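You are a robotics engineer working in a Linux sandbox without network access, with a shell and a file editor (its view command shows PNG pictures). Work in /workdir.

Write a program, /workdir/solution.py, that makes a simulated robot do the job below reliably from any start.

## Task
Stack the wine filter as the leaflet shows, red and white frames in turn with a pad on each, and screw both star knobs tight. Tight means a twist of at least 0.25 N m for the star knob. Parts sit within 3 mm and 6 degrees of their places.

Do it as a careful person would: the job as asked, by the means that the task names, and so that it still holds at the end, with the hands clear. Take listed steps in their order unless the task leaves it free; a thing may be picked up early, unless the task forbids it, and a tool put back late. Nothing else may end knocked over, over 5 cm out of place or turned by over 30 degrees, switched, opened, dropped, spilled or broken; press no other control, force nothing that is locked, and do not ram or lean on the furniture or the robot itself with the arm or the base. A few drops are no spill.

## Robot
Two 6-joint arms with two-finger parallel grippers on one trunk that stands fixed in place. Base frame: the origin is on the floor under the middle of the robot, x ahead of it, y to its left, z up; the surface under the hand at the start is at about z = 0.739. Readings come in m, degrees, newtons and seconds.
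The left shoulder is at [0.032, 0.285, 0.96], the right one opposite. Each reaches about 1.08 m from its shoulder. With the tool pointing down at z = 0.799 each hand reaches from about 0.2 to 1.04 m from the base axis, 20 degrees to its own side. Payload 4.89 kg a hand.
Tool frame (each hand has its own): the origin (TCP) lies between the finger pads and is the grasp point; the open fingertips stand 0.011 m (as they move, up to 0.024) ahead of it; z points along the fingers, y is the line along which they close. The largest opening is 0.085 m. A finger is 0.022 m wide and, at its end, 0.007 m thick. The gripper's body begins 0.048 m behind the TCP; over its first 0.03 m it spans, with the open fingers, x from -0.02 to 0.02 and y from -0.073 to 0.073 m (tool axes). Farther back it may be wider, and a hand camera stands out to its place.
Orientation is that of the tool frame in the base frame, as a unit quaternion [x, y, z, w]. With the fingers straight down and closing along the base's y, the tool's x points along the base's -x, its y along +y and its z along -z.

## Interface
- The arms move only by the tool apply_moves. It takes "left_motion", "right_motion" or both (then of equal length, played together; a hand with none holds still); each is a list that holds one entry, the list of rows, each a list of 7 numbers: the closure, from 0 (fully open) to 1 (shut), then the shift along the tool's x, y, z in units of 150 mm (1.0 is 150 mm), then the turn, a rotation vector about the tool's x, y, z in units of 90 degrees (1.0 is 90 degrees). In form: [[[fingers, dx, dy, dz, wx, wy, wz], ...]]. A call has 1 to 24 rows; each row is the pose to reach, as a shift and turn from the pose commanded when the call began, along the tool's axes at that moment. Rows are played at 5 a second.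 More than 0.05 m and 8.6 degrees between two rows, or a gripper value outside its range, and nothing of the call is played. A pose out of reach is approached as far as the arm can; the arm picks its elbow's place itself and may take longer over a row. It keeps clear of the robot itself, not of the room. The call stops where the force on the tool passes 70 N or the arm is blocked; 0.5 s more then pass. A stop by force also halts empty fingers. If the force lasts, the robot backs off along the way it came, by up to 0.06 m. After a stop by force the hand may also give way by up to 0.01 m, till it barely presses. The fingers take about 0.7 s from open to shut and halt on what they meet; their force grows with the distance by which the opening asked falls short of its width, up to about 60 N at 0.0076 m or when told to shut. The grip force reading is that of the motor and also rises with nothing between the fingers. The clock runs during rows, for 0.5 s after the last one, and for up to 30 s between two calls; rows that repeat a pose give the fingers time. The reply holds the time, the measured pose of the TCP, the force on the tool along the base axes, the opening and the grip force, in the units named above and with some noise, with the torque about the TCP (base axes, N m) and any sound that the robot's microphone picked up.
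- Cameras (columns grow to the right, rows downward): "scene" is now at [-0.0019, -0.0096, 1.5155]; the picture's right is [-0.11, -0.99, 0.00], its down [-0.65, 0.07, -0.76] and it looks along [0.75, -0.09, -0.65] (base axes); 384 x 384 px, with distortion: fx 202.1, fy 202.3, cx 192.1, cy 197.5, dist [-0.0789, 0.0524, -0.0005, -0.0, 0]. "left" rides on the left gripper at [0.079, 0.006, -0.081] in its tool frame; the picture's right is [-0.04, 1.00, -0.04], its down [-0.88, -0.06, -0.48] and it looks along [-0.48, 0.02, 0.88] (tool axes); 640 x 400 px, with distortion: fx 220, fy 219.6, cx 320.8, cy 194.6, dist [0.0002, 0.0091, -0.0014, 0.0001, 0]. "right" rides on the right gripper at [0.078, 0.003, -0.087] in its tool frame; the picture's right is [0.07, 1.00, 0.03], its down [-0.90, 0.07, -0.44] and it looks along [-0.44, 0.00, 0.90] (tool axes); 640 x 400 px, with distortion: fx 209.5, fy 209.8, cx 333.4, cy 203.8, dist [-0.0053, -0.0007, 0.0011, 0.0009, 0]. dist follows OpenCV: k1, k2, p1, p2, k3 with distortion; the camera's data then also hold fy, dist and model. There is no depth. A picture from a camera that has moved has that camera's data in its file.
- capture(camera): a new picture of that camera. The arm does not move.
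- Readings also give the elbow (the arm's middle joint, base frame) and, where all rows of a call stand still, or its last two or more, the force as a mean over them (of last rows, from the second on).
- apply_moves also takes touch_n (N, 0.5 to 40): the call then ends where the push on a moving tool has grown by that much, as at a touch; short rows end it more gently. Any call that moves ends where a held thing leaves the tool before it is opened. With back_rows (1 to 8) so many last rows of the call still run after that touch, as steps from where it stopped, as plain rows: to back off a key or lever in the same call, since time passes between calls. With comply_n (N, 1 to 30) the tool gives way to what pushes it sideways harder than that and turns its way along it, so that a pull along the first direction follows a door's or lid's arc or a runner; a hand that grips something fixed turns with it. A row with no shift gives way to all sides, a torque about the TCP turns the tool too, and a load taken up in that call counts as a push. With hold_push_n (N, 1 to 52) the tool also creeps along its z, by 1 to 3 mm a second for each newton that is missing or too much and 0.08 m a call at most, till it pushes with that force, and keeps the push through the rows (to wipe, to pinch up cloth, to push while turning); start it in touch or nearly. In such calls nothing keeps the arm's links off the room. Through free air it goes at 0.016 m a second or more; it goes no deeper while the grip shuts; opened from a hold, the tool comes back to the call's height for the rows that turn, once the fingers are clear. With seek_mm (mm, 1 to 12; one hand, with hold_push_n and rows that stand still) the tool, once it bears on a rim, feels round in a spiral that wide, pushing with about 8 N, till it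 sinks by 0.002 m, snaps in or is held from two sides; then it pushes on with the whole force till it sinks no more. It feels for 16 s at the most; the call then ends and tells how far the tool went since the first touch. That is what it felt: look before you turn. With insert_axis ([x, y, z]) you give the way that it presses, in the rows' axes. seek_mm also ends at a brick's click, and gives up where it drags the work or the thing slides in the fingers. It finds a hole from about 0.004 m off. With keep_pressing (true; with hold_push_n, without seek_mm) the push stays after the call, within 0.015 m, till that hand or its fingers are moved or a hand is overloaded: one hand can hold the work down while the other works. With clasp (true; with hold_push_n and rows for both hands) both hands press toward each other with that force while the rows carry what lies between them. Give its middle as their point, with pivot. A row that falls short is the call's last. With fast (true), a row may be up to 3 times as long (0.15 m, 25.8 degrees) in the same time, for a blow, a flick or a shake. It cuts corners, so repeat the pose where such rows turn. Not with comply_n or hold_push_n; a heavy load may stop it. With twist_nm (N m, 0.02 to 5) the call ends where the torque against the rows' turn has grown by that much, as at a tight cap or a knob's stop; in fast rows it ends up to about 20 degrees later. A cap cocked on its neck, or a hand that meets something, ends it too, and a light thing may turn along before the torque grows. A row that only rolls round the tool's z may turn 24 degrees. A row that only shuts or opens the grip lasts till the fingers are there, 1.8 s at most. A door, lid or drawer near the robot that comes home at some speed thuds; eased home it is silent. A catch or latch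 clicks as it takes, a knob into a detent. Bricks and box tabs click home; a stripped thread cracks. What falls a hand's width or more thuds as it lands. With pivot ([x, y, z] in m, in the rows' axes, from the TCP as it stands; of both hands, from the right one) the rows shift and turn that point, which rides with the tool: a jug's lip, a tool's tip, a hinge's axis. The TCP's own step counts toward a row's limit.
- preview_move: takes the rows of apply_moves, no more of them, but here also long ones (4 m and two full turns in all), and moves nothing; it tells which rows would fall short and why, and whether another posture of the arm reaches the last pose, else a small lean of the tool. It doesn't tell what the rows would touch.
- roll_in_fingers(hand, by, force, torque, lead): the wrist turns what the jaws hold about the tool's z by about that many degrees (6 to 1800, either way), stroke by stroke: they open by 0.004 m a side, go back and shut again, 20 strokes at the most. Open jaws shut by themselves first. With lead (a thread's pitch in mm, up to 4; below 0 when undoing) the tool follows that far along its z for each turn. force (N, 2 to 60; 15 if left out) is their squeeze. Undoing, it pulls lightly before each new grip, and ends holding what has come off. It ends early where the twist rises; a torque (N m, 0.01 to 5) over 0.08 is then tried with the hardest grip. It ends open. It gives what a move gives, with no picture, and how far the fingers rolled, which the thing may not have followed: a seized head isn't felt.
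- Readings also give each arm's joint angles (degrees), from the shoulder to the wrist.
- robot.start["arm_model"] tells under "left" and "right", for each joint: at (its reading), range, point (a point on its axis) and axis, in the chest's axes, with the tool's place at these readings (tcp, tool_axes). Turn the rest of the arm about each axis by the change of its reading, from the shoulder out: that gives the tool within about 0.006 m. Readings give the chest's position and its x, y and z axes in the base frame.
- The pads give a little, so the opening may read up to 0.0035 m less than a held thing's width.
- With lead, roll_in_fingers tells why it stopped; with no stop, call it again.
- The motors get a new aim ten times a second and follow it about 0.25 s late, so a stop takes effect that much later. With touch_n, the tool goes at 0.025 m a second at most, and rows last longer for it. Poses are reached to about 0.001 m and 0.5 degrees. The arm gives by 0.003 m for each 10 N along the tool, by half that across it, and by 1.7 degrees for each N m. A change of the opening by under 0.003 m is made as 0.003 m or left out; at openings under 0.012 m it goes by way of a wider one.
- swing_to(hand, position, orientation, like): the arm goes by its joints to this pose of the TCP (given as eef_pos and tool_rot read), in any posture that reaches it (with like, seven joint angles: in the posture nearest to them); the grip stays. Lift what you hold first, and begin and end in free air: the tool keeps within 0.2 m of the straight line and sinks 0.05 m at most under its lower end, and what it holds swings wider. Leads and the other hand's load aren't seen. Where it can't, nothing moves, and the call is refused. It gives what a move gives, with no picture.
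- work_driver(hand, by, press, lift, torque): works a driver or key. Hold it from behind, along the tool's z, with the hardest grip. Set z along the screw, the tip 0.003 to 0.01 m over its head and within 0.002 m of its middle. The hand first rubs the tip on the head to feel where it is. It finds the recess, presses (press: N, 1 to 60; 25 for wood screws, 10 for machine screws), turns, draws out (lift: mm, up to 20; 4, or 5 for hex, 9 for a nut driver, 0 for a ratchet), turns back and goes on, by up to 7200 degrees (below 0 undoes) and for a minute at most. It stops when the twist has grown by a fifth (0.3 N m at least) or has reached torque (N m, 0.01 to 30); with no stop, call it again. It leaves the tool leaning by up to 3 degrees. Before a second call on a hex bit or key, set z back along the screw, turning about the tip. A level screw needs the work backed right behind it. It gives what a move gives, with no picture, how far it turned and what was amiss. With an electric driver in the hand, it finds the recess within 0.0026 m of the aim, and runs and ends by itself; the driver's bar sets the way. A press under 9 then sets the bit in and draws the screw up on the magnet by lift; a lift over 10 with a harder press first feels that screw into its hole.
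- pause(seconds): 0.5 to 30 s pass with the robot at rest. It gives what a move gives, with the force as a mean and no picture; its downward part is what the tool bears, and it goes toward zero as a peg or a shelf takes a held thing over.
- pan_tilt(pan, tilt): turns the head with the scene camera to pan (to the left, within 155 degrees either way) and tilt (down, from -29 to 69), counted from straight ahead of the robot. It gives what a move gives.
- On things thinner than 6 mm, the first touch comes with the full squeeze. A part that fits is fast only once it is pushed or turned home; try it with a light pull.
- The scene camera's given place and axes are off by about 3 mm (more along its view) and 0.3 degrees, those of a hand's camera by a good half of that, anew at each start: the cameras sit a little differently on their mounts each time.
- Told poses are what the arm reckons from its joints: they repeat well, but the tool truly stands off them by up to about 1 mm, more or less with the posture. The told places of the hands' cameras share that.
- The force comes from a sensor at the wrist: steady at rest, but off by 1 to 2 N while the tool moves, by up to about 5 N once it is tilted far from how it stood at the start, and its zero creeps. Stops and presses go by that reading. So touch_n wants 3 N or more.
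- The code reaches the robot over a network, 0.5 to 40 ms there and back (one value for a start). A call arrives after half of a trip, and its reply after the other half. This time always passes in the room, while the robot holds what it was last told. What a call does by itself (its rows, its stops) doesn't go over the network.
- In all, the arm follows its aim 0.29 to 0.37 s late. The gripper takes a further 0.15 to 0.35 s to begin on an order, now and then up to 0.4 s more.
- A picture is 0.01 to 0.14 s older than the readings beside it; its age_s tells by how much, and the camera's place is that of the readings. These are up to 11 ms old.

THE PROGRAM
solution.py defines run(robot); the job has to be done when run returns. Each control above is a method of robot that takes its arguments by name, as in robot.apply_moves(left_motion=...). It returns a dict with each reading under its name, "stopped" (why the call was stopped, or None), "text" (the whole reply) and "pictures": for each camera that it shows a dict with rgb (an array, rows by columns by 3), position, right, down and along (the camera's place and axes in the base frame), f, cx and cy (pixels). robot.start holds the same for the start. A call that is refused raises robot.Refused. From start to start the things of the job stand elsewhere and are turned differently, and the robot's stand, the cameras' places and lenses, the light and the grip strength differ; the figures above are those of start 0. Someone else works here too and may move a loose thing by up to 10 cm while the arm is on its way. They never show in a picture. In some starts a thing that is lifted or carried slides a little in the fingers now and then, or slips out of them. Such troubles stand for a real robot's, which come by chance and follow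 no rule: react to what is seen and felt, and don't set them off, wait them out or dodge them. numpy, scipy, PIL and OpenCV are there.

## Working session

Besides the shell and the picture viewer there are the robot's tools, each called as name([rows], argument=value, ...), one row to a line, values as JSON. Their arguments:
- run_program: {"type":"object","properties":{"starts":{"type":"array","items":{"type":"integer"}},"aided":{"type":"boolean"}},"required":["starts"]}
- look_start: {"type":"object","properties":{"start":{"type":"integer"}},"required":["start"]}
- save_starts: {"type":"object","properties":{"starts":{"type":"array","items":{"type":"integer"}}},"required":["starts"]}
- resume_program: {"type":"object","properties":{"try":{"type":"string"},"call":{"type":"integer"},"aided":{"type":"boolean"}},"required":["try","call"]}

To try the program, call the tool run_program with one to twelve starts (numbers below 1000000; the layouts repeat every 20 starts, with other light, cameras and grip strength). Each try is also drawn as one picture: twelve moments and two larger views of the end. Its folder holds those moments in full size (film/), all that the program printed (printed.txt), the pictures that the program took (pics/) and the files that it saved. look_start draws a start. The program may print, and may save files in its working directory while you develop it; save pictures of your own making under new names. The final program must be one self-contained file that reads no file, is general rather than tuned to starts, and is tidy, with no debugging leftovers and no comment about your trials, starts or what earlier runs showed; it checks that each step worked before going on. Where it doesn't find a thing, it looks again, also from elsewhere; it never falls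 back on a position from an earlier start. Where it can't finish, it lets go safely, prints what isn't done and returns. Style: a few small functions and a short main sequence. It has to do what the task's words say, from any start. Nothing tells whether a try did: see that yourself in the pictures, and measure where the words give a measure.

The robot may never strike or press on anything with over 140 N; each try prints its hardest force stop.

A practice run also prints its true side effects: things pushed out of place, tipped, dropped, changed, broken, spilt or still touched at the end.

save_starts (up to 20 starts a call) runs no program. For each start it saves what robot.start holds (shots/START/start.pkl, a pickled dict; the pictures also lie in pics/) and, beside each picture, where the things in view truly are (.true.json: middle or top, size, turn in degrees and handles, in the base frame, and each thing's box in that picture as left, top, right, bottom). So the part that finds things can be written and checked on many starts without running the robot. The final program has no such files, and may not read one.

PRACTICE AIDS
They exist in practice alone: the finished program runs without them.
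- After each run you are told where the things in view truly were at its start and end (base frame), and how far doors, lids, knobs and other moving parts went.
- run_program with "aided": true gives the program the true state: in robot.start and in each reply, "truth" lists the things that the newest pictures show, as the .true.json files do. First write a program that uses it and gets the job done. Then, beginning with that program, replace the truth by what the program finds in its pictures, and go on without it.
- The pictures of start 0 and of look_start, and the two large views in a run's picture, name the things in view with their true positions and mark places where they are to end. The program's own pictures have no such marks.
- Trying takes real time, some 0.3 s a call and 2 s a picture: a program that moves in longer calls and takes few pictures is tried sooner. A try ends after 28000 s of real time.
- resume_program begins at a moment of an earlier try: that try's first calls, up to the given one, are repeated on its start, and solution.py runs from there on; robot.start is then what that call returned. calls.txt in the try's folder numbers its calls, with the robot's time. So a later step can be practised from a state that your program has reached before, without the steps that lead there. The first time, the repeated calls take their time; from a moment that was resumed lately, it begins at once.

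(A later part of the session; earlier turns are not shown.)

```bash
cd /workdir; cat build.sh; cat src/a_geom.py src/d_move.py src/e_bench.py
```

```text
#!/bin/sh
# usage: build.sh [extra files]; concatenates src into solution.py
cat src/*.py "$@" > solution.py && python3 -m py_compile solution.py && wc -l solution.py
"""Stack the wine filter as its leaflet shows and screw both star knobs tight.

The arm nearer to the filter base builds the stack; the other one fetches what lies out of its reach.
Poses are 4x4 matrices, in metres and degrees. A flat part has its origin in the middle of its top face,
with x through its two holes. A knob has it in the middle of its star, with z pointing away from its hub.
"""
import itertools
from contextlib import suppress
from dataclasses import dataclass

import cv2
import numpy as np
from numpy.linalg import inv, norm
from scipy import ndimage
from scipy.optimize import least_squares
from scipy.spatial import cKDTree
from scipy.spatial.transform import Rotation

# Sizes of the kit at scale 1; its true scale is measured by the cameras.
PORT, PORT_RADIUS = 0.0347, 0.003
ROD, HOLE_RADIUS, ROD_HEIGHT, SHOULDER = 0.052, 0.0044, 0.0835, 0.0615
BODY, PLATE, EAR_END, EAR_SIDE, BAR, RIM = 0.0405, 0.0401, 0.064, 0.0132, 0.0066, 0.0292
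SLAB, BARB = (0.076, 0.0473), np.array([0.0607, -0.0576, -0.006])
RIB, BOARD, TABLE, LEAFLET = -0.0075, -0.0172, -0.0267, 0.19
WASHER_RADIUS, WASHER_BORE = 0.011, 0.0046
STAR_FLAT, STAR_HALF, HUB_RADIUS, HUB_END = 0.0154, 0.0065, 0.008, 0.0185
THICK = {"red": 0.0114, "white": 0.0114, "pad": 0.0038, "plate": 0.0076, "washer": 0.0024, "knob": HUB_END}
KNOB_HEIGHT = {0: HUB_END, 90: STAR_FLAT, 180: STAR_HALF}
FRAMES, SMALL = ("red", "white"), ("washer", "knob")
NAMES = {"red": "red frame", "white": "white frame", "pad": "pad", "plate": "pressure plate", "washer": "washer",
         "knob": "star knob"}

# Half the side of the square searched in a picture; the grid and the least score for matching a knob.
FIELD, SKETCH_STEP, KNOB_SCORE = 0.26, 0.0008, 0.34


class Stuck(Exception):
    """The job cannot go on."""


class Lost(Exception):
    """A try at one part has failed; it can be tried anew."""


# ---------------------------------------------------------------- geometry

def pose(x=0.0, y=0.0, z=0.0, yaw=0.0, pitch=0.0, roll=0.0):
    return rigid([x, y, z], Rotation.from_euler("ZYX", [yaw, pitch, roll], degrees=True).as_matrix())


def rigid(position, axes):
    matrix = np.eye(4)
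    matrix[:3, :3], matrix[:3, 3] = axes, position
    return matrix


def turn(vector):
    return Rotation.from_rotvec(vector, degrees=True).as_matrix()


def turn_of(matrix):
    return Rotation.from_matrix(matrix[:3, :3]).as_rotvec(degrees=True)


def nudge(six):
    return rigid(six[:3], turn(six[3:6]))


def apply(frame, points):
    return np.asarray(points) @ frame[:3, :3].T + frame[:3, 3]


def yaw_of(vector):
    return np.degrees(np.arctan2(vector[1], vector[0]))


def tilt_of(frame):
    return np.degrees(np.arccos(np.clip(frame[2, 2], -1, 1)))


def apart(a, b):
    return norm(a[:2, 3] - b[:2, 3])


def gap(a, b):
    """How far two poses differ, a degree counting as a millimetre."""
    return norm(a[:3, 3] - b[:3, 3]) + norm(turn_of(inv(a) @ b)) / 1000


def at_height(frame, z):
    return pose(z=z - frame[2, 3]) @ frame


def first(pair):
    return pair[0]


def outline(*segments):
    """Points and outward normals along clockwise segments of one quadrant, mirrored into all four."""
    rows = []
    for x0, y0, x1, y1 in segments:
        length = np.hypot(x1 - x0, y1 - y0)
        for t in np.linspace(0.002, length - 0.002, int(length / 0.003)) / length:
            rows.append([[x0 + t * (x1 - x0), y0 + t * (y1 - y0), 0], [(y0 - y1) / length, (x1 - x0) / length, 0]])
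    return np.vstack([np.array(rows) * [x, y, 1] for x in (1, -1) for y in (1, -1)])


def circle(count):
    angles = np.arange(count) * 2 * np.pi / count
    return np.c_[np.cos(angles), np.sin(angles), np.zeros(count)]


PORTS = PORT * np.array([[1, 1, 0], [-1, 1, 0], [-1, -1, 0], [1, -1, 0]])
STAR = circle(48) * (0.0157 - 0.0017 * np.cos(np.arange(48) * np.pi / 4))[:, None]
LOBES = np.stack([STAR, np.cross(np.roll(STAR, -1, 0) - np.roll(STAR, 1, 0), [0, 0, 1])], 1)
LOBES[:, 1] /= norm(LOBES[:, 1], axis=1, keepdims=True)
HUB = circle(24) * HUB_RADIUS
EARS = outline((BODY, EAR_SIDE, EAR_END, EAR_SIDE), (EAR_END, EAR_SIDE, EAR_END, 0))
SHEET = np.vstack([EARS, outline((0, BODY, BODY, BODY), (BODY, BODY, BODY, EAR_SIDE))])
WINDOWS = outline((0, BAR, RIM, BAR), (RIM, BAR, RIM, RIM), (RIM, RIM, 0, RIM))
HOLES = np.vstack([np.stack([HOLE_RADIUS * circle(16) + [x, 0, 0], -circle(16)], 1) for x in (ROD, -ROD)])
EDGES = {
    "red": np.vstack([SHEET, HOLES, WINDOWS]),
    "white": np.vstack([SHEET, HOLES, WINDOWS]),
    "pad": np.vstack([SHEET, HOLES]),
    "plate": np.vstack([EARS, HOLES, outline((0, PLATE, PLATE, PLATE), (PLATE, PLATE, PLATE, EAR_SIDE))]),
    "base": outline((0, SLAB[1], *SLAB), (*SLAB, SLAB[0], 0)),
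    "washer": np.vstack([np.stack([WASHER_RADIUS * circle(40), circle(40)], 1),
                         np.stack([WASHER_BORE * circle(16), -circle(16)], 1)]),
    "knob": np.vstack([LOBES[side * STAR[:, 0] < -0.007] + [[0, 0, 0.0052 * side], [0, 0, 0]] for side in (1, -1)]),
}


@dataclass(eq=False)
class Thing:
    kind: str
    pose: np.ndarray




# ---------------------------------------------------------------- moving

TIP, WIDEST = 0.023, 0.0853
DOWN = pose(pitch=180)


class Arm:
    """One arm. `aim` is the pose it was last told, `tcp` the one it reads; it travels at the height `ceiling`."""

    def __init__(self, robot, side):
        self.robot, self.side, self.sign = robot, side, 1 if side == "left" else -1
        self.root = np.array([0.06, 0.42 * self.sign, 0.96])
        self.home = pose(0.35, 0.6 * self.sign, 1.03) @ DOWN
        self.camera_error, self.opening, self.ceiling, self.other = np.zeros(9), WIDEST, 0.97, None
        self.read(robot.start)
        self.aim = self.tcp

    def read(self, reply):
        position, quaternion, self.width, self.force, self.torque = (
            np.array(reply[f"{self.side}_{name}"]) for name in ("eef_pos", "tool_rot", "width", "contact_force", "ft_torque"))
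        self.tcp = rigid(position, Rotation.from_quat(quaternion).as_matrix())

    def posture(self, tool):
        """Where the forearm ends for a tool pose, and how far the last joint is rolled."""
        wrist = apply(tool, [0, 0, -0.242])
        ahead = (wrist - self.root)[:2]
        heading = np.arctan2(ahead[1], ahead[0]) + self.sign * np.arcsin(min(0.127 / norm(ahead), 1))
        sideways = np.array([-np.sin(heading), np.cos(heading), 0])
        link = np.cross(tool[:3, 2], sideways)
        roll = np.degrees(np.arctan2(link @ tool[:3, 1], -link @ tool[:3, 0]))
        return wrist - 0.1 * link / norm(link) + self.sign * 0.127 * sideways, roll

    def stretch(self, tool):
        return norm(self.posture(tool)[0] - self.root)

    def reaches(self, tool):
        wrist = tool @ pose(z=-0.242)
        return (self.stretch(tool) < 0.805 and abs(self.posture(tool)[1]) < 165 and wrist[0, 3] > 0.3
                and min(apart(tool, self.other.home), apart(wrist, self.other.home)) > 0.27)

    def above(self, tool):
        tool = at_height(tool, max(tool[2, 3], self.ceiling))
        while self.stretch(tool) > 0.808:
            tool = pose(*0.005 * (self.root - tool[:3, 3])[:2]) @ tool
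        return tool

    def line(self, start, goal, step=0.045):
        """Poses on the way to a goal. What is held level stays so, and the last joint rolls the way round that it can."""
        change, axis = start[:3, :3].T @ goal[:3, :3], -(start + goal)[2, :3] / norm((start + goal)[2, :3])
        quaternion = Rotation.from_matrix(change).as_quat()
        roll = 2 * np.degrees(np.arctan2(quaternion[:3] @ axis, quaternion[3]))
        roll += 360 * round((self.posture(goal)[1] - self.posture(start)[1] - roll) / 360)
        lean, shift = turn_of(change @ turn(-roll * axis)), goal[:3, 3] - start[:3, 3]
        count = int(max(norm(shift) / step, np.hypot(roll, norm(lean)) / 8)) + 1
        return [rigid(start[:3, 3] + t * shift, start[:3, :3] @ turn(t * lean) @ turn(t * roll * axis))
                for t in np.arange(1, count + 1) / count]

    def play(self, poses, **options):
        """Go through the poses; return why the hand stopped short, or an empty text."""
        for part in np.array_split(np.array(poses), (len(poses) + 21) // 22):
            rows = [np.r_[1 - self.opening / WIDEST, row[:3, 3] / 0.15, turn_of(row) / 90].tolist()
                    for row in inv(self.aim) @ part]
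            reply = self.robot.apply_moves(**{f"{self.side}_motion": [rows]}, **options)
            self.read(reply)
            start, self.aim, stop = self.aim, part[-1], reply["stopped"] or ""
            if "row's line" in stop:
                way = (self.aim - start)[:3, 3]
                self.aim = pose(*way * (way @ (self.tcp - self.aim)[:3, 3]) / (way @ way)) @ self.aim
            elif stop or gap(self.aim, self.tcp) > 0.012:
                self.aim, stop = self.tcp, stop or "out of reach"
            if "left the tool" in stop:
                raise Lost("it left the fingers")
            if stop:
                return stop
        return ""

    def move(self, goal, step=0.045, **options):
        return self.play(self.line(self.aim, goal, step), **options)

    def grip(self, opening):
        self.opening = np.clip(opening, 0, WIDEST)
        self.play([self.aim] * 4)

    def travel(self, goal, opening=None):
        """Up, over and down through free air."""
        if self.aim[2, 3] < self.ceiling - 0.01:
            clear = pose(z=0.01) @ self.aim
            self.play(self.line(self.aim, clear, 0.006) + self.line(clear, self.above(self.aim), 0.03))
        self.opening = self.opening if opening is None else opening
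        for _ in range(3):
            route = [self.aim]
            for waypoint in self.line(self.aim, self.above(goal)):
                route += self.line(route[-1], self.above(waypoint), 0.048)
            self.play(route[1:] + route[-1:] + self.line(route[-1], goal, 0.03))
            drift = inv(self.aim) @ self.tcp
            if gap(self.aim, self.tcp) < 0.004 and gap(self.aim, goal) < 0.001:
                self.aim = self.aim @ nudge(0.4 * np.r_[drift[:3, 3], turn_of(drift)])
                return
            self.aim = self.tcp
        raise Lost(f"the {self.side} hand does not get to its goal")

    def park(self):
        if gap(self.aim, self.home) > 0.02:
            self.travel(self.home, WIDEST)

    def viewpoint(self, place, aside=0.0, height=0.15, ahead=0.04):
        """A tool pose to look at a place along its x; the hand leans as much as its reach demands."""
        axis = np.cross([0, 0, 1], self.root - place[:3, 3])
        for lean in range(0, 45, 3):
            leaning = rigid(place[:3, 3], turn(lean * axis / norm(axis)) @ place[:3, :3])
            tool = leaning @ pose(ahead, aside, height) @ DOWN
            if self.stretch(at_height(tool, max(tool[2, 3], self.ceiling))) < 0.805:
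                break
        return self.above(tool)

    def look(self, scale, tool=None):
        if tool is not None:
            self.other.park()
            self.travel(tool, WIDEST)
        return View(self.robot.capture(camera=self.side)["pictures"][self.side], self.camera_error, scale)


# ---------------------------------------------------------------- finding things

class Bench:
    """What is known of the work. `base` lies on the base's top between the rods, with y away from the robot."""

    def __init__(self, robot):
        self.main, self.helper = Arm(robot, "left"), Arm(robot, "right")
        self.main.other, self.helper.other = self.helper, self.main
        self.base, self.scale = pose(z=0.739 - TABLE, yaw=-90), 1.0
        self.things, self.fitted, self.bare, self.load = [], [], [], None

    def at(self, x, y, z=0.0, yaw=0.0):
        return self.base @ pose(x, y, z * self.scale, yaw)

    def floors(self):
        return [self.at(0, 0, z)[2, 3] for z in (TABLE, BOARD)]

    def ground(self, view, z):
        """The level patch at height z that a view shows best."""
        level = self.at(0, 0, z)
        return rigid(view.on_level(view.eye + 2 * view.pose[:3, 2] - [0, 0, 1], level[2, 3]), level[:3, :3])

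    def is_loose(self, thing):
        """Whether a thing lies on the bench, and is neither on the rods nor a part of the base or the leaflet."""
        x, y, z = apply(inv(self.base), thing.pose[:3, 3]) / self.scale
        on_rods = np.hypot(abs(x) - ROD * (thing.kind in SMALL), y) < 0.005
        in_base = thing.kind in SMALL and abs(x) < 0.085 and -0.08 < y < 0.055 and z < 0.02
        return abs(x) < 0.58 and y < LEAFLET + 0.12 * (abs(x) > 0.28) and not on_rods and not in_base

    def nearest_arm(self, place):
        tool = rigid(place[:3, 3], DOWN[:3, :3])
        return self.main if self.main.reaches(tool) else min(self.main, self.helper, key=lambda arm: arm.stretch(tool))


def find_base(bench):
    """The base is the one square of ports with a wide slab round it."""
    for x, y in itertools.product((0.72, 0.6, 0.8), (0.05, -0.2, 0.25)):
        arm = bench.main if y > 0 else bench.helper
        view = arm.look(1.0, arm.above(pose(x, y) @ DOWN))
        for both in squares(view, bench.ground(view, 0)):
            slab, frame = max(((support(view, f, EDGES["base"], 0.002), f) for f in both), key=first)
            if slab > 0.7 and slab > max(support(view, f, SHEET, 0.002) for f in both) + 0.15:
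                return pose(*frame[:3, 3], yaw_of(frame[:3, 0]) % 180 - 180)
    raise Stuck("the filter base is not to be seen")


def sight_ports(bench, arm, stations):
    """The base's ports as the arm sees them from each station: yaw, shift aside and height."""
    for yaw, aside, height in stations:
        view = arm.look(1.0, arm.viewpoint(bench.at(0, 0, 0, 90 + yaw), aside, height, 0.03))
        for frame, _ in squares(view, bench.base):
            if apart(frame, bench.base) < 0.03:
                frame = min((frame @ pose(yaw=90 * k) for k in range(4)), key=lambda f: gap(f, bench.base))
                yield arm, view, *ports(view, frame, 0.002)


def calibrate(bench):
    """Find the base's pose, the kit's scale and the errors of both cameras, by pictures and one touch."""
    main, helper = sorted((bench.main, bench.helper), key=lambda arm: arm.stretch(bench.at(0, 0, 0.1, 90) @ DOWN))
    bench.main, bench.helper = main, helper
    main.ceiling = helper.ceiling = bench.base[2, 3] + 0.135
    sightings = list(sight_ports(bench, helper, [(0, 0, 0.15), (0, 0.14 * helper.sign, 0.15)]))
    sightings += sight_ports(bench, main, [(0, 0.1, 0.13), (0, -0.1, 0.13), (90, 0, 0.13), (0, 0, 0.21), (-90, 0, 0.13)])
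    main.travel(bench.at(0, 0, TIP + 0.02) @ DOWN, 0.0)
    main.move(bench.at(0, 0, TIP - 0.02) @ DOWN, 0.0015, touch_n=3)
    main.move(pose(z=0.004) @ main.aim)
    if len(sightings) < 4 or not main.move(pose(z=-0.008) @ main.aim, 0.0007, touch_n=3):
        raise Stuck("the filter base cannot be measured")
    start = at_height(bench.base, main.tcp[2, 3] - TIP - 0.0005)
    slack = np.array([0.003] * 3 + [0.2] * 3 + [0.003, 1, 1])

    def misfit(x):
        bench.base, bench.scale = start @ pose(*x[:2] / 100, 0, x[2]), 1 + x[3] / 100
        main.camera_error, helper.camera_error = x[4:13] * slack, x[13:] * slack
        rows = [x[4:]]
        for arm, view, numbers, seen in sightings:
            view.correct(arm.camera_error)
            rows.append((view.pixels(apply(bench.base, PORTS[numbers] * bench.scale)) - seen).ravel()
                        / (0.2 if arm is main else 0.5))
        return np.concatenate(rows)

    misfit(least_squares(misfit, np.zeros(22)).x)
    main.ceiling = helper.ceiling = bench.base[2, 3] + 0.15


def note(bench, view):
    """Remember the loose things that a view shows, and return them."""
    ground, seen = bench.ground(view, RIB), []
    plates = [t.pose for t in bench.things if t.kind == "plate" and view.shows(t.pose[:3, 3])]
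    plates += plate_shapes(view, ground) + plate_shapes(view, ground @ pose(z=TABLE - BOARD))
    for thing in (*find_sheets(view, ground), *find_plate(view, plates), *find_knobs(view, ground, bench.floors()),
                  *find_washers(view, ground), *find_washers(view, bench.at(0, 0, 0.07), 0.06)):
        if bench.is_loose(thing):
            bench.things = [t for t in bench.things if t.kind != thing.kind or apart(t.pose, thing.pose) > 0.03] + [thing]
            seen.append(thing)
    return [thing for thing in seen if thing in bench.things]


def is_bare(view, spot):
    points = grid(spot, 0.08, 0.002)
    slopes = np.gradient(cv2.GaussianBlur(darkness(view.colours(points)), (0, 0), 1))
    return view.shows(points).all() and np.hypot(*slopes).max() < 0.06


def survey(bench, shift=0.0):
    """Look over the whole bench for parts, and for bare spots in front of the base to set parts down on."""
    spots = [bench.at(x, y, TABLE) for y in (-0.21, -0.26) for x in np.linspace(-0.24, 0.24, 7)]
    rows, views = [0.13 - shift, -shift, -0.13 - shift, -0.26 - shift], []
    for column in (0.33 + shift, shift, -0.33 - shift):
        rows.reverse()
        arm = min(bench.main, bench.helper, key=lambda a: norm(a.root - bench.at(column * bench.main.sign, 0)[:3, 3]))
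        for row in rows:
            views.append(arm.look(bench.scale, arm.viewpoint(bench.at(column * bench.main.sign, row, 0, 90), height=0.18)))
            note(bench, views[-1])
    bench.bare = [spot for spot in spots if any(is_bare(view, spot) for view in views)]


def read_leaflet(bench):
    """The colours of the frames from the bottom up."""
    for aside in (0, 0.06, -0.06):
        tool = bench.at(aside, 0.12, 0.26, 90) @ pose(pitch=-40) @ DOWN
        colour = first_colour(bench.main.look(bench.scale, bench.main.above(tool)), bench.at(0, 0.2, TABLE) @ pose(roll=63))
        if colour:
            return 2 * (FRAMES if colour == FRAMES[0] else FRAMES[::-1])
    raise Stuck("the leaflet cannot be read")


def examine(bench, thing):
    """Look closely at a thing; return it as it lies now, or None if it is not there."""
    arm, place = bench.nearest_arm(thing.pose), pose(*thing.pose[:2, 3], bench.base[2, 3], yaw_of(bench.base[:3, 1]))
    asides = (0.16 * arm.sign, -0.16 * arm.sign, 0) if thing.kind in SMALL else (0,)
    views = [arm.look(bench.scale, arm.viewpoint(place, aside)) for aside in asides]
    near = [t for t in note(bench, views[-1]) if t.kind == thing.kind and apart(t.pose, thing.pose) < 0.04] + [thing]
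    bench.things = [t for t in bench.things if t not in near]
    if thing.kind == "knob":
        score, frame = fit_knob(views, near[0].pose[:3, 3], bench.floors())
        found = Thing("knob", frame) if score > KNOB_SCORE else None
    elif thing.kind == "washer":
        found = triangulate_washer(views, near[0].pose)
        found = found and triangulate_washer(views, found.pose)
    else:
        found = None if near[0] is thing else near[0]
    if found:
        bench.things = [t for t in bench.things if t.kind not in SMALL or apart(t.pose, found.pose) > 0.025] + [found]
    return found


def locate(bench, kind):
    """The nearest loose thing of a kind, freshly seen."""
    for shift in (None, 0.06, 0.0):
        if shift is not None:
            survey(bench, shift)
        for _ in range(6):
            known = [thing for thing in bench.things if thing.kind == kind]
            thing = known and examine(bench, min(known, key=lambda t: apart(t.pose, bench.at(-0.05 * bench.main.sign, -0.23))))
            if thing:
                return thing
    raise Stuck(f"no loose {NAMES[kind]} is to be seen")
```

```bash
cd /workdir; cat src/g_job.py
```

```text
# ---------------------------------------------------------------- the job

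TIGHT, PITCH, AROUND_KNOB, BEAR_DOWN = 0.25, 1.25, 0.048, 0.01
SIXTHS = np.array([pose(yaw=yaw) for yaw in range(0, 360, 60)])
SLIPS = [(0.004, 0, 0, 0, 0, 0), (0, 0, 0.003, 0, 0, 0), (0, 0, 0, 0, 6, 0), (0, 0, 0, 0, 13, 0)]


def pick(bench, thing, grasp):
    """Grip a thing and return its pose in the tool's frame."""
    arm, tool = grasp.arm, grasp.start @ grasp.tool
    arm.other.park()
    arm.travel(pose(z=0.03) @ tool, grasp.width + 0.013)
    arm.move(tool, 0.0025, touch_n=4)
    arm.grip(grasp.width - (0.003 if thing.kind == "washer" else 0.008))
    if abs(arm.width - grasp.width) > (0.0045 if thing.kind == "knob" else 0.002):
        arm.grip(grasp.width + 0.013)
        raise Lost("the grasp missed")
    bench.load = arm, thing, grasp
    return inv(arm.aim) @ grasp.start


def release(bench):
    arm, bench.load = bench.load[0], None
    arm.grip(arm.width + 0.01)


def put_down(bench, held, place):
    arm, thing, _ = bench.load
    arm.travel(pose(z=0.018) @ place @ inv(held))
    arm.move(pose(z=-0.006) @ place @ inv(held), 0.0015, touch_n=4)
    release(bench)
    thing.pose = place


def let_go(bench):
    """Set down whatever a hand still holds."""
    if bench.load:
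        arm, thing, grasp = bench.load
        place = resting_place(bench, thing, grasp, obstacles(bench, thing))
        with suppress(Lost):
            if arm.width > arm.opening + 0.001 and place is not None:
                put_down(bench, inv(grasp.tool), place)
    bench.load = None


def fetch(bench, kind):
    """Get a part into the main hand, by way of the table if need be; return its pose in the tool's frame."""
    for _ in range(6):
        thing = locate(bench, kind)
        grasp, place = plan(bench, thing)
        held = pick(bench, thing, grasp)
        if place is None:
            return held
        put_down(bench, held, place)
    raise Lost("it does not come to lie so that it can be fitted")


def see_held(bench, kind, held):
    """How the part sits in the fingers now."""
    arm = bench.main
    if arm.width < arm.opening + 0.001:
        raise Lost("it left the fingers")
    view, tips = arm.look(bench.scale), pose(z=TIP)
    slack = [0.002, 0.002, 0.004 * (kind == "knob"), 0, 0, 0] if kind in SMALL else [0.003] * 3 + [3] * 3
    slips = [pose()] + [nudge(sign * np.array(slip)) for slip in SLIPS[:2 if kind == "knob" else 4] for sign in (1, -1)]
    fits = [refine(view, kind, arm.tcp @ tips @ slip @ inv(tips) @ held, slack) for slip in slips]
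    score, fit = max(((support(view, fit, EDGES[kind], 0.0007) + 0.06 * (fit is fits[0]), fit) for fit in fits), key=first)
    if score < 0.6:
        raise Lost("it has shifted in the fingers")
    return inv(arm.tcp) @ fit


def thread_on(bench, part, held):
    """Get the held part over the ends of the rods, feeling round in widening spirals if it lands on them."""
    arm, kind, seat = bench.main, part.kind, bench.base @ part.pose
    alike = SIXTHS if kind == "knob" else SIXTHS[::3]
    held = max(held @ alike, key=lambda h: h[0, 0])
    brim = min(at_height(seat, bench.at(0, 0, ROD_HEIGHT + THICK[kind])[2, 3]) @ alike,
               key=lambda b: arm.stretch(b @ inv(held)) + abs(arm.posture(b @ inv(held))[1]) / 10000)
    holes = np.zeros((1, 3)) if kind in SMALL else [[ROD, 0, 0], [-ROD, 0, 0]]
    arm.travel(pose(z=0.012) @ brim @ inv(held))
    held = see_held(bench, kind, held)
    for k in itertools.chain(range(4), range(12), range(36)):
        tool = brim @ pose(*0.0006 * np.sqrt(k) * np.array([np.sin(2.4 * k), np.cos(2.4 * k)])) @ inv(held)
        arm.move(pose(z=0.0025) @ tool, 0.004)
        arm.move(pose(z=-0.0055) @ tool, 0.0008, touch_n=3)
        held = see_held(bench, kind, held)
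        sunk = brim[2, 3] - apply(arm.tcp @ held, holes)[:, 2].max()
        if sunk > 0.003:
            return held
        if sunk < -0.001 and kind in SMALL:
            held = held @ pose(z=sunk)
        arm.move(pose(z=0.006) @ arm.aim, 0.004)
    raise Lost("it does not go on the rods")


def lower(bench, part, held):
    """Slide the held part down the rods. If it catches on the shoulder under their thread, stir it under a light push."""
    arm, kind, seat = bench.main, part.kind, bench.base @ part.pose
    underside = (arm.aim @ held)[2, 3] - THICK[kind] * bench.scale
    lowest = min(underside, *apply(arm.aim, [[0.011, 0, TIP], [-0.011, 0, TIP]])[:, 2])
    goal = pose(z=seat[2, 3] - THICK[kind] * bench.scale - lowest) @ arm.aim
    shoulder = pose(z=bench.at(0, 0, SHOULDER)[2, 3] - underside) @ arm.aim
    if goal[2, 3] < shoulder[2, 3] - 0.0015:
        arm.move(pose(z=0.004) @ shoulder, 0.003, touch_n=5)
        for radius in (0.0007, 0.001, 0.0013, 0.0016, 0.001, 0.0013):
            if not arm.move(pose(z=-0.003) @ shoulder, 0.0008, touch_n=3) or arm.tcp[2, 3] < shoulder[2, 3] - 0.0018:
                break
            stir(arm, arm.aim @ held, radius)
    arm.move(goal, 0.003, touch_n=6)


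def stir(arm, middle, radius):
    """Circle three times under a light push, turning to and fro about a middle."""
    start = arm.aim
    arm.play([pose(*radius * circle(7)[k % 7, :2], -0.0013) @ middle @ pose(yaw=0.5 * np.sin(0.3 * k)) @ inv(middle) @ start
              for k in range(21)] + [pose(z=-0.0013) @ start])


def start_thread(arm, middle):
    """Give the knob a first twist about its rod under a light push, then let go and set the fingers round its middle."""
    arm.move(pose(z=-0.004) @ arm.aim, 0.0008, touch_n=3)
    start = arm.aim
    arm.play([middle @ pose(z=-0.0015, yaw=-angle) @ inv(middle) @ start for angle in range(8, 121, 8)], twist_nm=0.2)
    arm.grip(AROUND_KNOB)
    arm.move(rigid(middle[:3, 3], start[:3, :3]) @ pose(z=STAR_HALF - TIP), 0.003)


def spin(arm):
    """Run the knob down its thread in the fingers; tell whether it has begun to resist."""
    start = arm.aim
    reply = arm.robot.roll_in_fingers(hand=arm.side, by=840, force=12, torque=0.08, lead=PITCH)
    arm.read(reply)
    arm.aim, arm.opening = arm.tcp, AROUND_KNOB
    arm.move(rigid(arm.aim[:3, 3], start[:3, :3]))
    return bool(reply["stopped"])


def clasp(bench, knob):
    """Grip a knob that is down on its washer across its flats; lightly, as a hard grip blurs the torque."""
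    arm, flats = bench.main, 2 * STAR_FLAT * bench.scale
    tool, askew = rigid(apply(bench.base @ knob.pose, [0, 0, TIP - STAR_HALF]), arm.aim[:3, :3]), 0
    for way in (0, 1, -1):
        arm.grip(AROUND_KNOB)
        arm.move(tool @ pose(yaw=way * askew), 0.003)
        arm.grip(flats - 0.0022)
        if arm.width < flats + 0.001:
            return
        askew = askew or 30 - np.degrees(np.arccos(min(0.875 * arm.width / flats, 1)))


def wrench(bench, knob):
    """Give a knob a slow sixth of a turn, bearing down so that the filter cannot turn along; tell whether it is tight."""
    arm, idle = bench.main, bench.main.torque[2]
    clasp(bench, knob)
    start, twists = arm.aim, [0.0]
    arm.move(start @ pose(z=BEAR_DOWN), 0.002)
    for angles in np.arange(1, 61).reshape(-1, 4):
        stop = arm.play([start @ pose(z=BEAR_DOWN, yaw=angle) for angle in angles], twist_nm=2 * TIGHT)
        twists.append(arm.torque[2] - idle)
        tight = "torque grew" in stop or twists[-1] > 1.6 * TIGHT or min(twists[-6:]) > 1.25 * TIGHT
        if stop or tight:
            break
    arm.move(at_height(arm.aim, arm.tcp[2, 3]), 0.003)
    arm.grip(AROUND_KNOB)
    if not tight:
        arm.move(start)
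    return tight


def tighten(bench, knob):
    """Screw the knob between the open fingers down until it is tight."""
    if not any(spin(bench.main) and wrench(bench, knob) for _ in range(9)):
        raise Lost("a knob does not get tight")


def screw_on(bench, knob, height):
    """Screw down the knob that the hand holds on its rod at the given height, and note how it ends up turned."""
    bench.load = None
    start_thread(bench.main, at_height(bench.base @ knob.pose, height))
    tighten(bench, knob)
    knob.pose = pose(*knob.pose[:3, 3], yaw_of((inv(bench.base) @ bench.main.aim @ DOWN)[:3, 0]))


def straddle(bench, middle):
    """Set the open fingers round a knob on its rod."""
    arm = bench.main
    tool = min(bench.base @ middle @ SIXTHS @ pose(z=TIP - STAR_HALF) @ DOWN, key=lambda t: abs(arm.posture(t)[1]))
    arm.travel(pose(z=0.02) @ tool, AROUND_KNOB)
    arm.move(tool, 0.003, touch_n=4)


def feel_top(bench, spot, clearance, force):
    """Press on a spot from above with shut fingers; return how far above the spot they stop."""
    arm, tool = bench.main, spot @ pose(z=TIP) @ DOWN
    arm.travel(pose(z=clearance) @ tool, 0.0)
    arm.move(pose(z=-0.005) @ tool, 0.002, touch_n=force)
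    return arm.tcp[2, 3] - tool[2, 3]


def view_filter(bench):
    """Look at the filter from above, and follow it if it has been shifted."""
    for y in (0, -0.1, 0):
        view = bench.main.look(bench.scale, bench.main.viewpoint(bench.at(0, y, 0, 90)))
        base = find_barbs(view, bench.base)
        if base is not None:
            if y == 0 and gap(base, bench.base) < 0.001:
                break
            bench.base = base
    return view


def see_fitted(bench, part):
    """The pose of a flat part on the rods relative to its place; None if it is not there."""
    view, seat = view_filter(bench), bench.base @ part.pose
    if part.kind == "washer":
        found = [washer.pose for washer in find_washers(view, seat, 0.01) if apart(washer.pose, seat) < 0.003]
    elif part.kind == "plate":
        found = [plate.pose for plate in find_plate(view, [seat, seat @ pose(z=0.015)], 0.5)]
    else:
        found = [frame for z in (0, 0.03, 0.06) for frame, _ in squares(view, seat @ pose(z=z), 0.06)]
    found = [inv(seat) @ frame @ pose(yaw=90 * k) for frame in found for k in range(4) if apart(frame, seat) < 0.005]
    return max((off for off in found if abs(yaw_of(off[:3, 0])) < 6), key=lambda off: off[2, 3], default=None)


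def seated(bench, part):
    """Whether a flat part lies in its place. One that has caught on the rods is worked down from its high end."""
    for _ in range(6):
        off = see_fitted(bench, part)
        if off is None or off[2, 3] < -0.6 * THICK[part.kind]:
            return False
        if off[2, 3] < 0.0028:
            return True
        feel_top(bench, bench.base @ part.pose @ pose(np.clip(off[2, 0], -0.018, 0.018)), off[2, 3] + 0.03, 8)
        stir(bench.main, bench.main.aim, 0.0012)
    raise Stuck(f"the {NAMES[part.kind]} is caught on the rods")


def screwed_down(bench, knob):
    """Whether a knob is down on its washer. One that merely sits on its rod is screwed down."""
    for _ in range(3):
        view_filter(bench)
        proud = feel_top(bench, bench.base @ knob.pose @ pose(z=STAR_HALF), 0.025, 3)
        if proud < 0.003:
            return proud > -0.003
        straddle(bench, knob.pose @ pose(z=proud))
        bench.main.grip(STAR_FLAT)
        screw_on(bench, knob, (bench.base @ knob.pose)[2, 3] + proud)
    raise Stuck("a star knob does not go down its thread")


def add(bench, part):
    """Fetch a part and fit it, trying anew after a mishap."""
    for _ in range(6):
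        try:
            held = thread_on(bench, part, fetch(bench, part.kind))
            bench.things.remove(bench.load[1])
            if part.kind == "knob":
                screw_on(bench, part, (bench.main.tcp @ held)[2, 3])
            else:
                lower(bench, part, held)
                release(bench)
        except Lost as mishap:
            print(f"{NAMES[part.kind]}: {mishap}")
            let_go(bench)
        if (screwed_down if part.kind == "knob" else seated)(bench, part):
            bench.fitted.append(part)
            return
    raise Stuck(f"the {NAMES[part.kind]} cannot be fitted")


def retighten(bench, knob):
    straddle(bench, knob.pose)
    if not wrench(bench, knob):
        tighten(bench, knob)


def parts_list(colours, scale):
    """The parts in the order of fitting, each with its place relative to the base."""
    kinds = [kind for colour in colours for kind in (colour, "pad")] + ["plate", "washer", "knob"]
    tops = np.cumsum([THICK[kind] for kind in kinds])
    return [Thing(kind, pose(x * scale, 0, top * scale))
            for kind, top in zip(kinds, tops) for x in ((ROD, -ROD) if kind in SMALL else (0,))]


def run(robot):
    bench, parts = Bench(robot), parts_list(2 * FRAMES, 1.0)
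    try:
        bench.base = find_base(bench)
        calibrate(bench)
        parts = parts_list(read_leaflet(bench), bench.scale)
        survey(bench)
        for part in parts:
            add(bench, part)
        for knob in parts[-2:]:
            retighten(bench, knob)
    except (Stuck, Lost, robot.Refused) as trouble:
        let_go(bench)
        rest = [NAMES[part.kind] for part in parts[len(bench.fitted):]] + ["the last tightening of both knobs"]
        print(f"Stopped: {trouble}. Not done: {', '.join(rest)}.")
    for arm in (bench.main, bench.helper):
        with suppress(Lost):
            arm.park()
```

```bash
cd /workdir; cat src/c_small.py; cat dev.py
```

```text
def find_washers(view, ground, half=FIELD):
    """Washers, as if they lay at the height of `ground`."""
    things = []
    for spot in discs(view, ground, half, WASHER_RADIUS, 0.55, brassiness, 6)[:12]:
        frame = refine(view, "washer", rigid(spot, ground[:3, :3]), [0.005, 0.005, 0, 0, 0, 0], (0.003, 0.001))
        if support(view, frame, EDGES["washer"]) > 0.7 and is_brass(view, frame):
            things.append(Thing("washer", frame))
    return things


def is_brass(view, frame):
    inside, outside = (brassiness(view.colours(apply(frame, radius * circle(36)))) for radius in (0.008, 0.0155))
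    return np.median(inside) > np.percentile(outside, 85) + 0.12


def triangulate_washer(views, guess):
    rays = [(view.eye, washer.pose[:3, 3] - view.eye) for view in views for washer in find_washers(view, guess, 0.022)]
    if len(rays) < 2:
        return None
    middle = least_squares(lambda p: np.concatenate([np.cross(p - eye, ray) / norm(ray) for eye, ray in rays]), guess[:3, 3])
    return Thing("washer", rigid(middle.x, guess[:3, :3])) if np.abs(middle.fun).max() < 0.002 else None


def find_barbs(view, base):
    """The pose of the base by its two brass hose barbs, or None. On a stretched grid they look round."""
    level = base @ pose(0, *BARB[1:] * view.scale)
    spots = discs(view, level @ np.diag([1, 2.5, 1, 1]), 0.18, 0.0045, 0.7, brassiness, 6)
    for a, b in itertools.permutations(spots[:12], 2):
        if abs(norm(a - b) - 2 * BARB[0] * view.scale) < 0.002 and (a - b) @ base[:3, 0] > 0.1:
            return pose(*(a + b) / 2, yaw_of(a - b)) @ inv(level) @ base
    return None


def knob_sketch(view, knob):
    """How dark a knob looks on the level plane through its middle: walls dark, level faces lighter."""
    image, face = np.zeros((91, 91), np.uint8), 240 - 90 * abs(knob[2, 2])
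    layers = [(z, STAR, 255) for z in np.linspace(-0.002, STAR_HALF - 0.0015, 10)]
    layers += [(z, STAR * (1.1 + 80 * z), face) for z in np.linspace(-STAR_HALF, -0.0025, 6)]
    layers += [(z, HUB, 255) for z in np.linspace(-HUB_END + 0.0005, -STAR_HALF - 0.0005, 15)]
    layers += [(STAR_HALF - 0.0007, 0.92 * STAR, face), (-HUB_END, HUB, face), (-HUB_END - 0.0001, 0.45 * HUB, 255)]
    towards = apply(inv(knob), view.eye)[2]
    for z, shape, value in sorted(layers, key=lambda layer: layer[0] * towards):
        points = view.on_level(apply(knob, (shape + [0, 0, z]) * view.scale), knob[2, 3]) - knob[:3, 3]
        cv2.fillPoly(image, [np.int32(np.round(16 * (points[:, :2] / SKETCH_STEP + 45)))], value, shift=4)
    return image.astype(np.float32)


def fit_knob(views, place, floors):
    """Score and pose of the best knob near a place: upright, on its side or upside down on one of the floors."""
    patch = grid(pose(*place), 0.07, SKETCH_STEP)
    images = [contours(darkness(view.colours(patch)), 0.04) for view in views]

    def match(yaw, roll):
        knob = pose(*place, yaw, roll=roll)
        heights = np.add(floors, KNOB_HEIGHT[roll] * views[0].scale)
        spots = np.vstack([grid(pose(*place[:2], z), 0.02, SKETCH_STEP) for z in heights])
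        score = 0
        for view, image in zip(views, images):
            fits = cv2.matchTemplate(image, contours(knob_sketch(view, knob), 20), cv2.TM_CCOEFF_NORMED)
            lookup = (view.on_level(spots, place[2]) - patch[0, 0])[..., :2] / SKETCH_STEP - 45
            score += cv2.remap(fits, np.float32(lookup), None, cv2.INTER_LINEAR) / len(views)
        return score.max(), yaw, roll, pose(*spots.reshape(-1, 3)[score.argmax()], yaw, roll=roll)

    trials = [(yaw, roll) for roll in KNOB_HEIGHT for yaw in range(0, 360 if roll == 90 else 60, 12)]
    _, yaw, roll, _ = max(itertools.starmap(match, trials), key=first)
    score, _, _, knob = max((match(yaw + change, roll) for change in range(-8, 9, 2)), key=first)
    return score, knob


def find_knobs(view, ground, floors):
    things = []
    for spot in discs(view, ground @ pose(z=0.006), FIELD, 0.019, 0.45, fineness=6)[:16]:
        shade = darkness(view.colours(grid(pose(*spot), 0.035, 0.002)))
        clear_of_fingers = view.pixels(spot)[1] < view.centre[1]
        if clear_of_fingers and np.percentile(shade, 98) > np.median(shade) + 0.25:
            score, knob = fit_knob([view], spot, floors)
            if score > KNOB_SCORE:
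                things.append(Thing("knob", knob))
    return things


def first_colour(view, sheet):
    """The leaflet's top row has two frames, one each side of its middle. The left one comes first."""
    points = grid(sheet, 0.27, 0.002)
    colours, height = view.colours(points), points[..., 2] - sheet[2, 3]
    ink = np.abs(cv2.Laplacian(darkness(colours), -1)) > 0.25
    red = ndimage.binary_opening(colours[..., 0] > 1.7 * colours[..., 1] + 12)
    red_columns = np.nonzero(red & (np.abs(height - 0.205) < 0.035))[1]
    ink_columns = np.nonzero(ink & (np.abs(height - 0.125) < 0.035))[1]
    if min(len(red_columns), len(ink_columns)) < 15:
        return None
    return "red" if np.median(red_columns) < np.median(ink_columns) else "white"


# ======== DEV ========
import pickle as _pk, time as _tm
np.set_printoptions(suppress=True, linewidth=200, precision=2)
_S = {'clock': 0, 'n': 0, 'bench': None, 'ctx': [], 'truth': None}
def _six(m): return None if m is None else np.r_[m[:3, 3] * 1000, turn_of(m)].round(2)
def _rel(m): return None if m is None else _six(inv(_S['bench'].base) @ m).round(1)
def _log(*a):
    with open('log.txt', 'a') as f: _print('%6.1f' % _S['clock'], ' ' * len(_S['ctx']), *a, file=f)
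_print = print
def print(*a): _log('PRINT', *a); _print('%.0f' % _S['clock'], *a)
def _safe(f):
    try: f()
    except Exception as e: _log('LOGERR', repr(e))
def _wrap(name, after=None, before=None):
    f = globals()[name]
    def g(*a, **k):
        if a and isinstance(a[0], Bench): _S['bench'] = a[0]
        if name == 'see_held': _S['held'] = a[1:]
        if before: _safe(lambda: _log(name + '>', *before(*a)))
        _S['ctx'].append(name)
        try: r = f(*a, **k)
        finally: _S['ctx'].pop()
        if after: _safe(lambda: _log(name, *after(r, *a)))
        return r
    globals()[name] = g
def _read(self, reply, f=Arm.read):
    f(self, reply); _S['clock'] = reply['clock']
    extra = [l for l in reply.get('text', '').split('\n') if l.strip() and not l.startswith(('left_', 'right_', 'chest', 'head', 'clock', 'stopped', 'fingers rolled', 'strokes'))]
    extra = [l for l in extra if 'joints allow' not in l]
    if extra and reply['clock'] > 0: _log('TEXT', extra)
    if reply.get('stopped') and 'as much as was asked' not in reply['stopped']: _log('STOP', reply['stopped'])
    if 'fingers rolled' in reply: _log('ROLL', [l for l in reply['text'].split('\n') if not l.startswith(('left_', 'right_', 'chest', 'head', 'clock'))], _rel(self.tcp @ DOWN), self.force, self.torque, self.width)
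Arm.read = _read
def _play(self, poses, f=Arm.play, **k):
    r = f(self, poses, **k)
    if k or r or gap(self.aim, self.tcp) > 0.003 or _S['ctx'][-1:] in (['thread_on'], ['wrench']):
        _log('  .', self.side[0], _S['ctx'][-1:], 'SHORT' if r == 'out of reach' else 'TOUCH' if r else '', _rel(self.tcp)[:3], 'lag', (_S['bench'].base[:3, :3].T @ (self.tcp - self.aim)[:3, 3] * 1000).round(1), turn_of(self.tcp @ inv(self.aim)).round(1), 'F', (_S['bench'].base[:3, :3].T @ self.force).round(1), 'w', self.width, *(['T', self.torque, 'yaw %.1f' % yaw_of(self.tcp[:3, 0])] if 'twist_nm' in k else []))
    return r
Arm.play = _play
def _look(self, scale, tool=None, f=Arm.look):
    v = f(self, scale, tool); b = _S['bench']; p = dict(v.picture); p['rgb'] = cv2.imencode('.png', np.asarray(p['rgb']))[1]
    _pk.dump(dict(p=p, err=self.camera_error, scale=scale, tcp=self.tcp, base=b.base, ctx=list(_S['ctx']), truth=_S['truth'], held=_S.get('held'), side=self.side, clock=_S['clock']), open('v%03d.pkl' % _S['n'], 'wb')); _S['n'] += 1
    return v
Arm.look = _look
_v = lambda: 'v%d' % (_S['n'] - 1)
_wrap('find_base', lambda r, b: [_v(), _six(r)])
_wrap('calibrate', lambda r, b: [_v(), b.main.side, _six(b.base), 'scale %.4f' % b.scale, *[a.camera_error * ([1e3] * 3 + [1] * 3 + [100, 1, 1]) for a in (b.main, b.helper)]])
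_wrap('read_leaflet', lambda r, b: [_v(), r])
_wrap('survey', lambda r, b, *a: [_v(), sorted(t.kind for t in b.things), 'bare', len(b.bare)])
_wrap('examine', lambda r, b, t: [_v(), t.kind, _rel(t.pose), '->', r and _rel(r.pose)])
_wrap('plan', lambda r, b, t: [r[0].arm.side, 'cost %.0f' % r[0].cost, 'tip', (apply(r[0].tool, [0, 0, TIP]) * 1000).round(), 'lean %.0f' % (180 - tilt_of(r[0].start @ r[0].tool)), 'place', _rel(r[1])])
_wrap('pick', lambda r, b, t, g: [g.arm.width, _six(g.tool @ r)[:3]])
_wrap('put_down')
_wrap('see_held', lambda r, b, k, h: [_v(), _six(inv(h) @ r), 'at', _six(inv(b.base) @ b.main.tcp @ r)[:3], 'yaw %.2f' % ((yaw_of((inv(b.base) @ b.main.tcp @ r)[:3, 0]) + 90) % 180 - 90), 'tilt %.1f' % tilt_of(b.main.tcp @ r)])
_wrap('thread_on')
_wrap('lower')
_wrap('start_thread')
_wrap('tighten')
_wrap('retighten', before=lambda b, p: ['====='])
_wrap('clasp', lambda r, a, k: [a.main.width]); _wrap('wrench', lambda r, a, k: [float(r)], lambda a, k: ['yaw %.1f' % yaw_of(a.main.tcp[:3, 0])])
_wrap('find_barbs', lambda r, v, b: [_v(), r is not None and _six(inv(b) @ r)[[0, 1, 5]]])
_wrap('stir', lambda r, *a: [a[2]])
_wrap('feel_top', lambda r, *a: [round(r * 1000, 1)])
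_wrap('see_fitted', lambda r, b, p: [_v(), _six(r)])
_wrap('seated'); _wrap('screwed_down'); _wrap('straddle')
_wrap('add', before=lambda b, p: ['=====', len(b.fitted), p.kind, 'cpu %.0f' % _tm.process_time()])
_run = run
class _Spy:
    def __init__(self, robot): self.r = robot
    def __getattr__(self, name): return getattr(self.r, name)
    def capture(self, **k):
        reply = self.r.capture(**k); _S['truth'] = reply.get('truth'); return reply
def run(robot):
    try: _run(_Spy(robot))
    except Exception:
        import traceback; _log('CRASH', traceback.format_exc()); raise
    _log('END cpu %.0f' % _tm.process_time())
```

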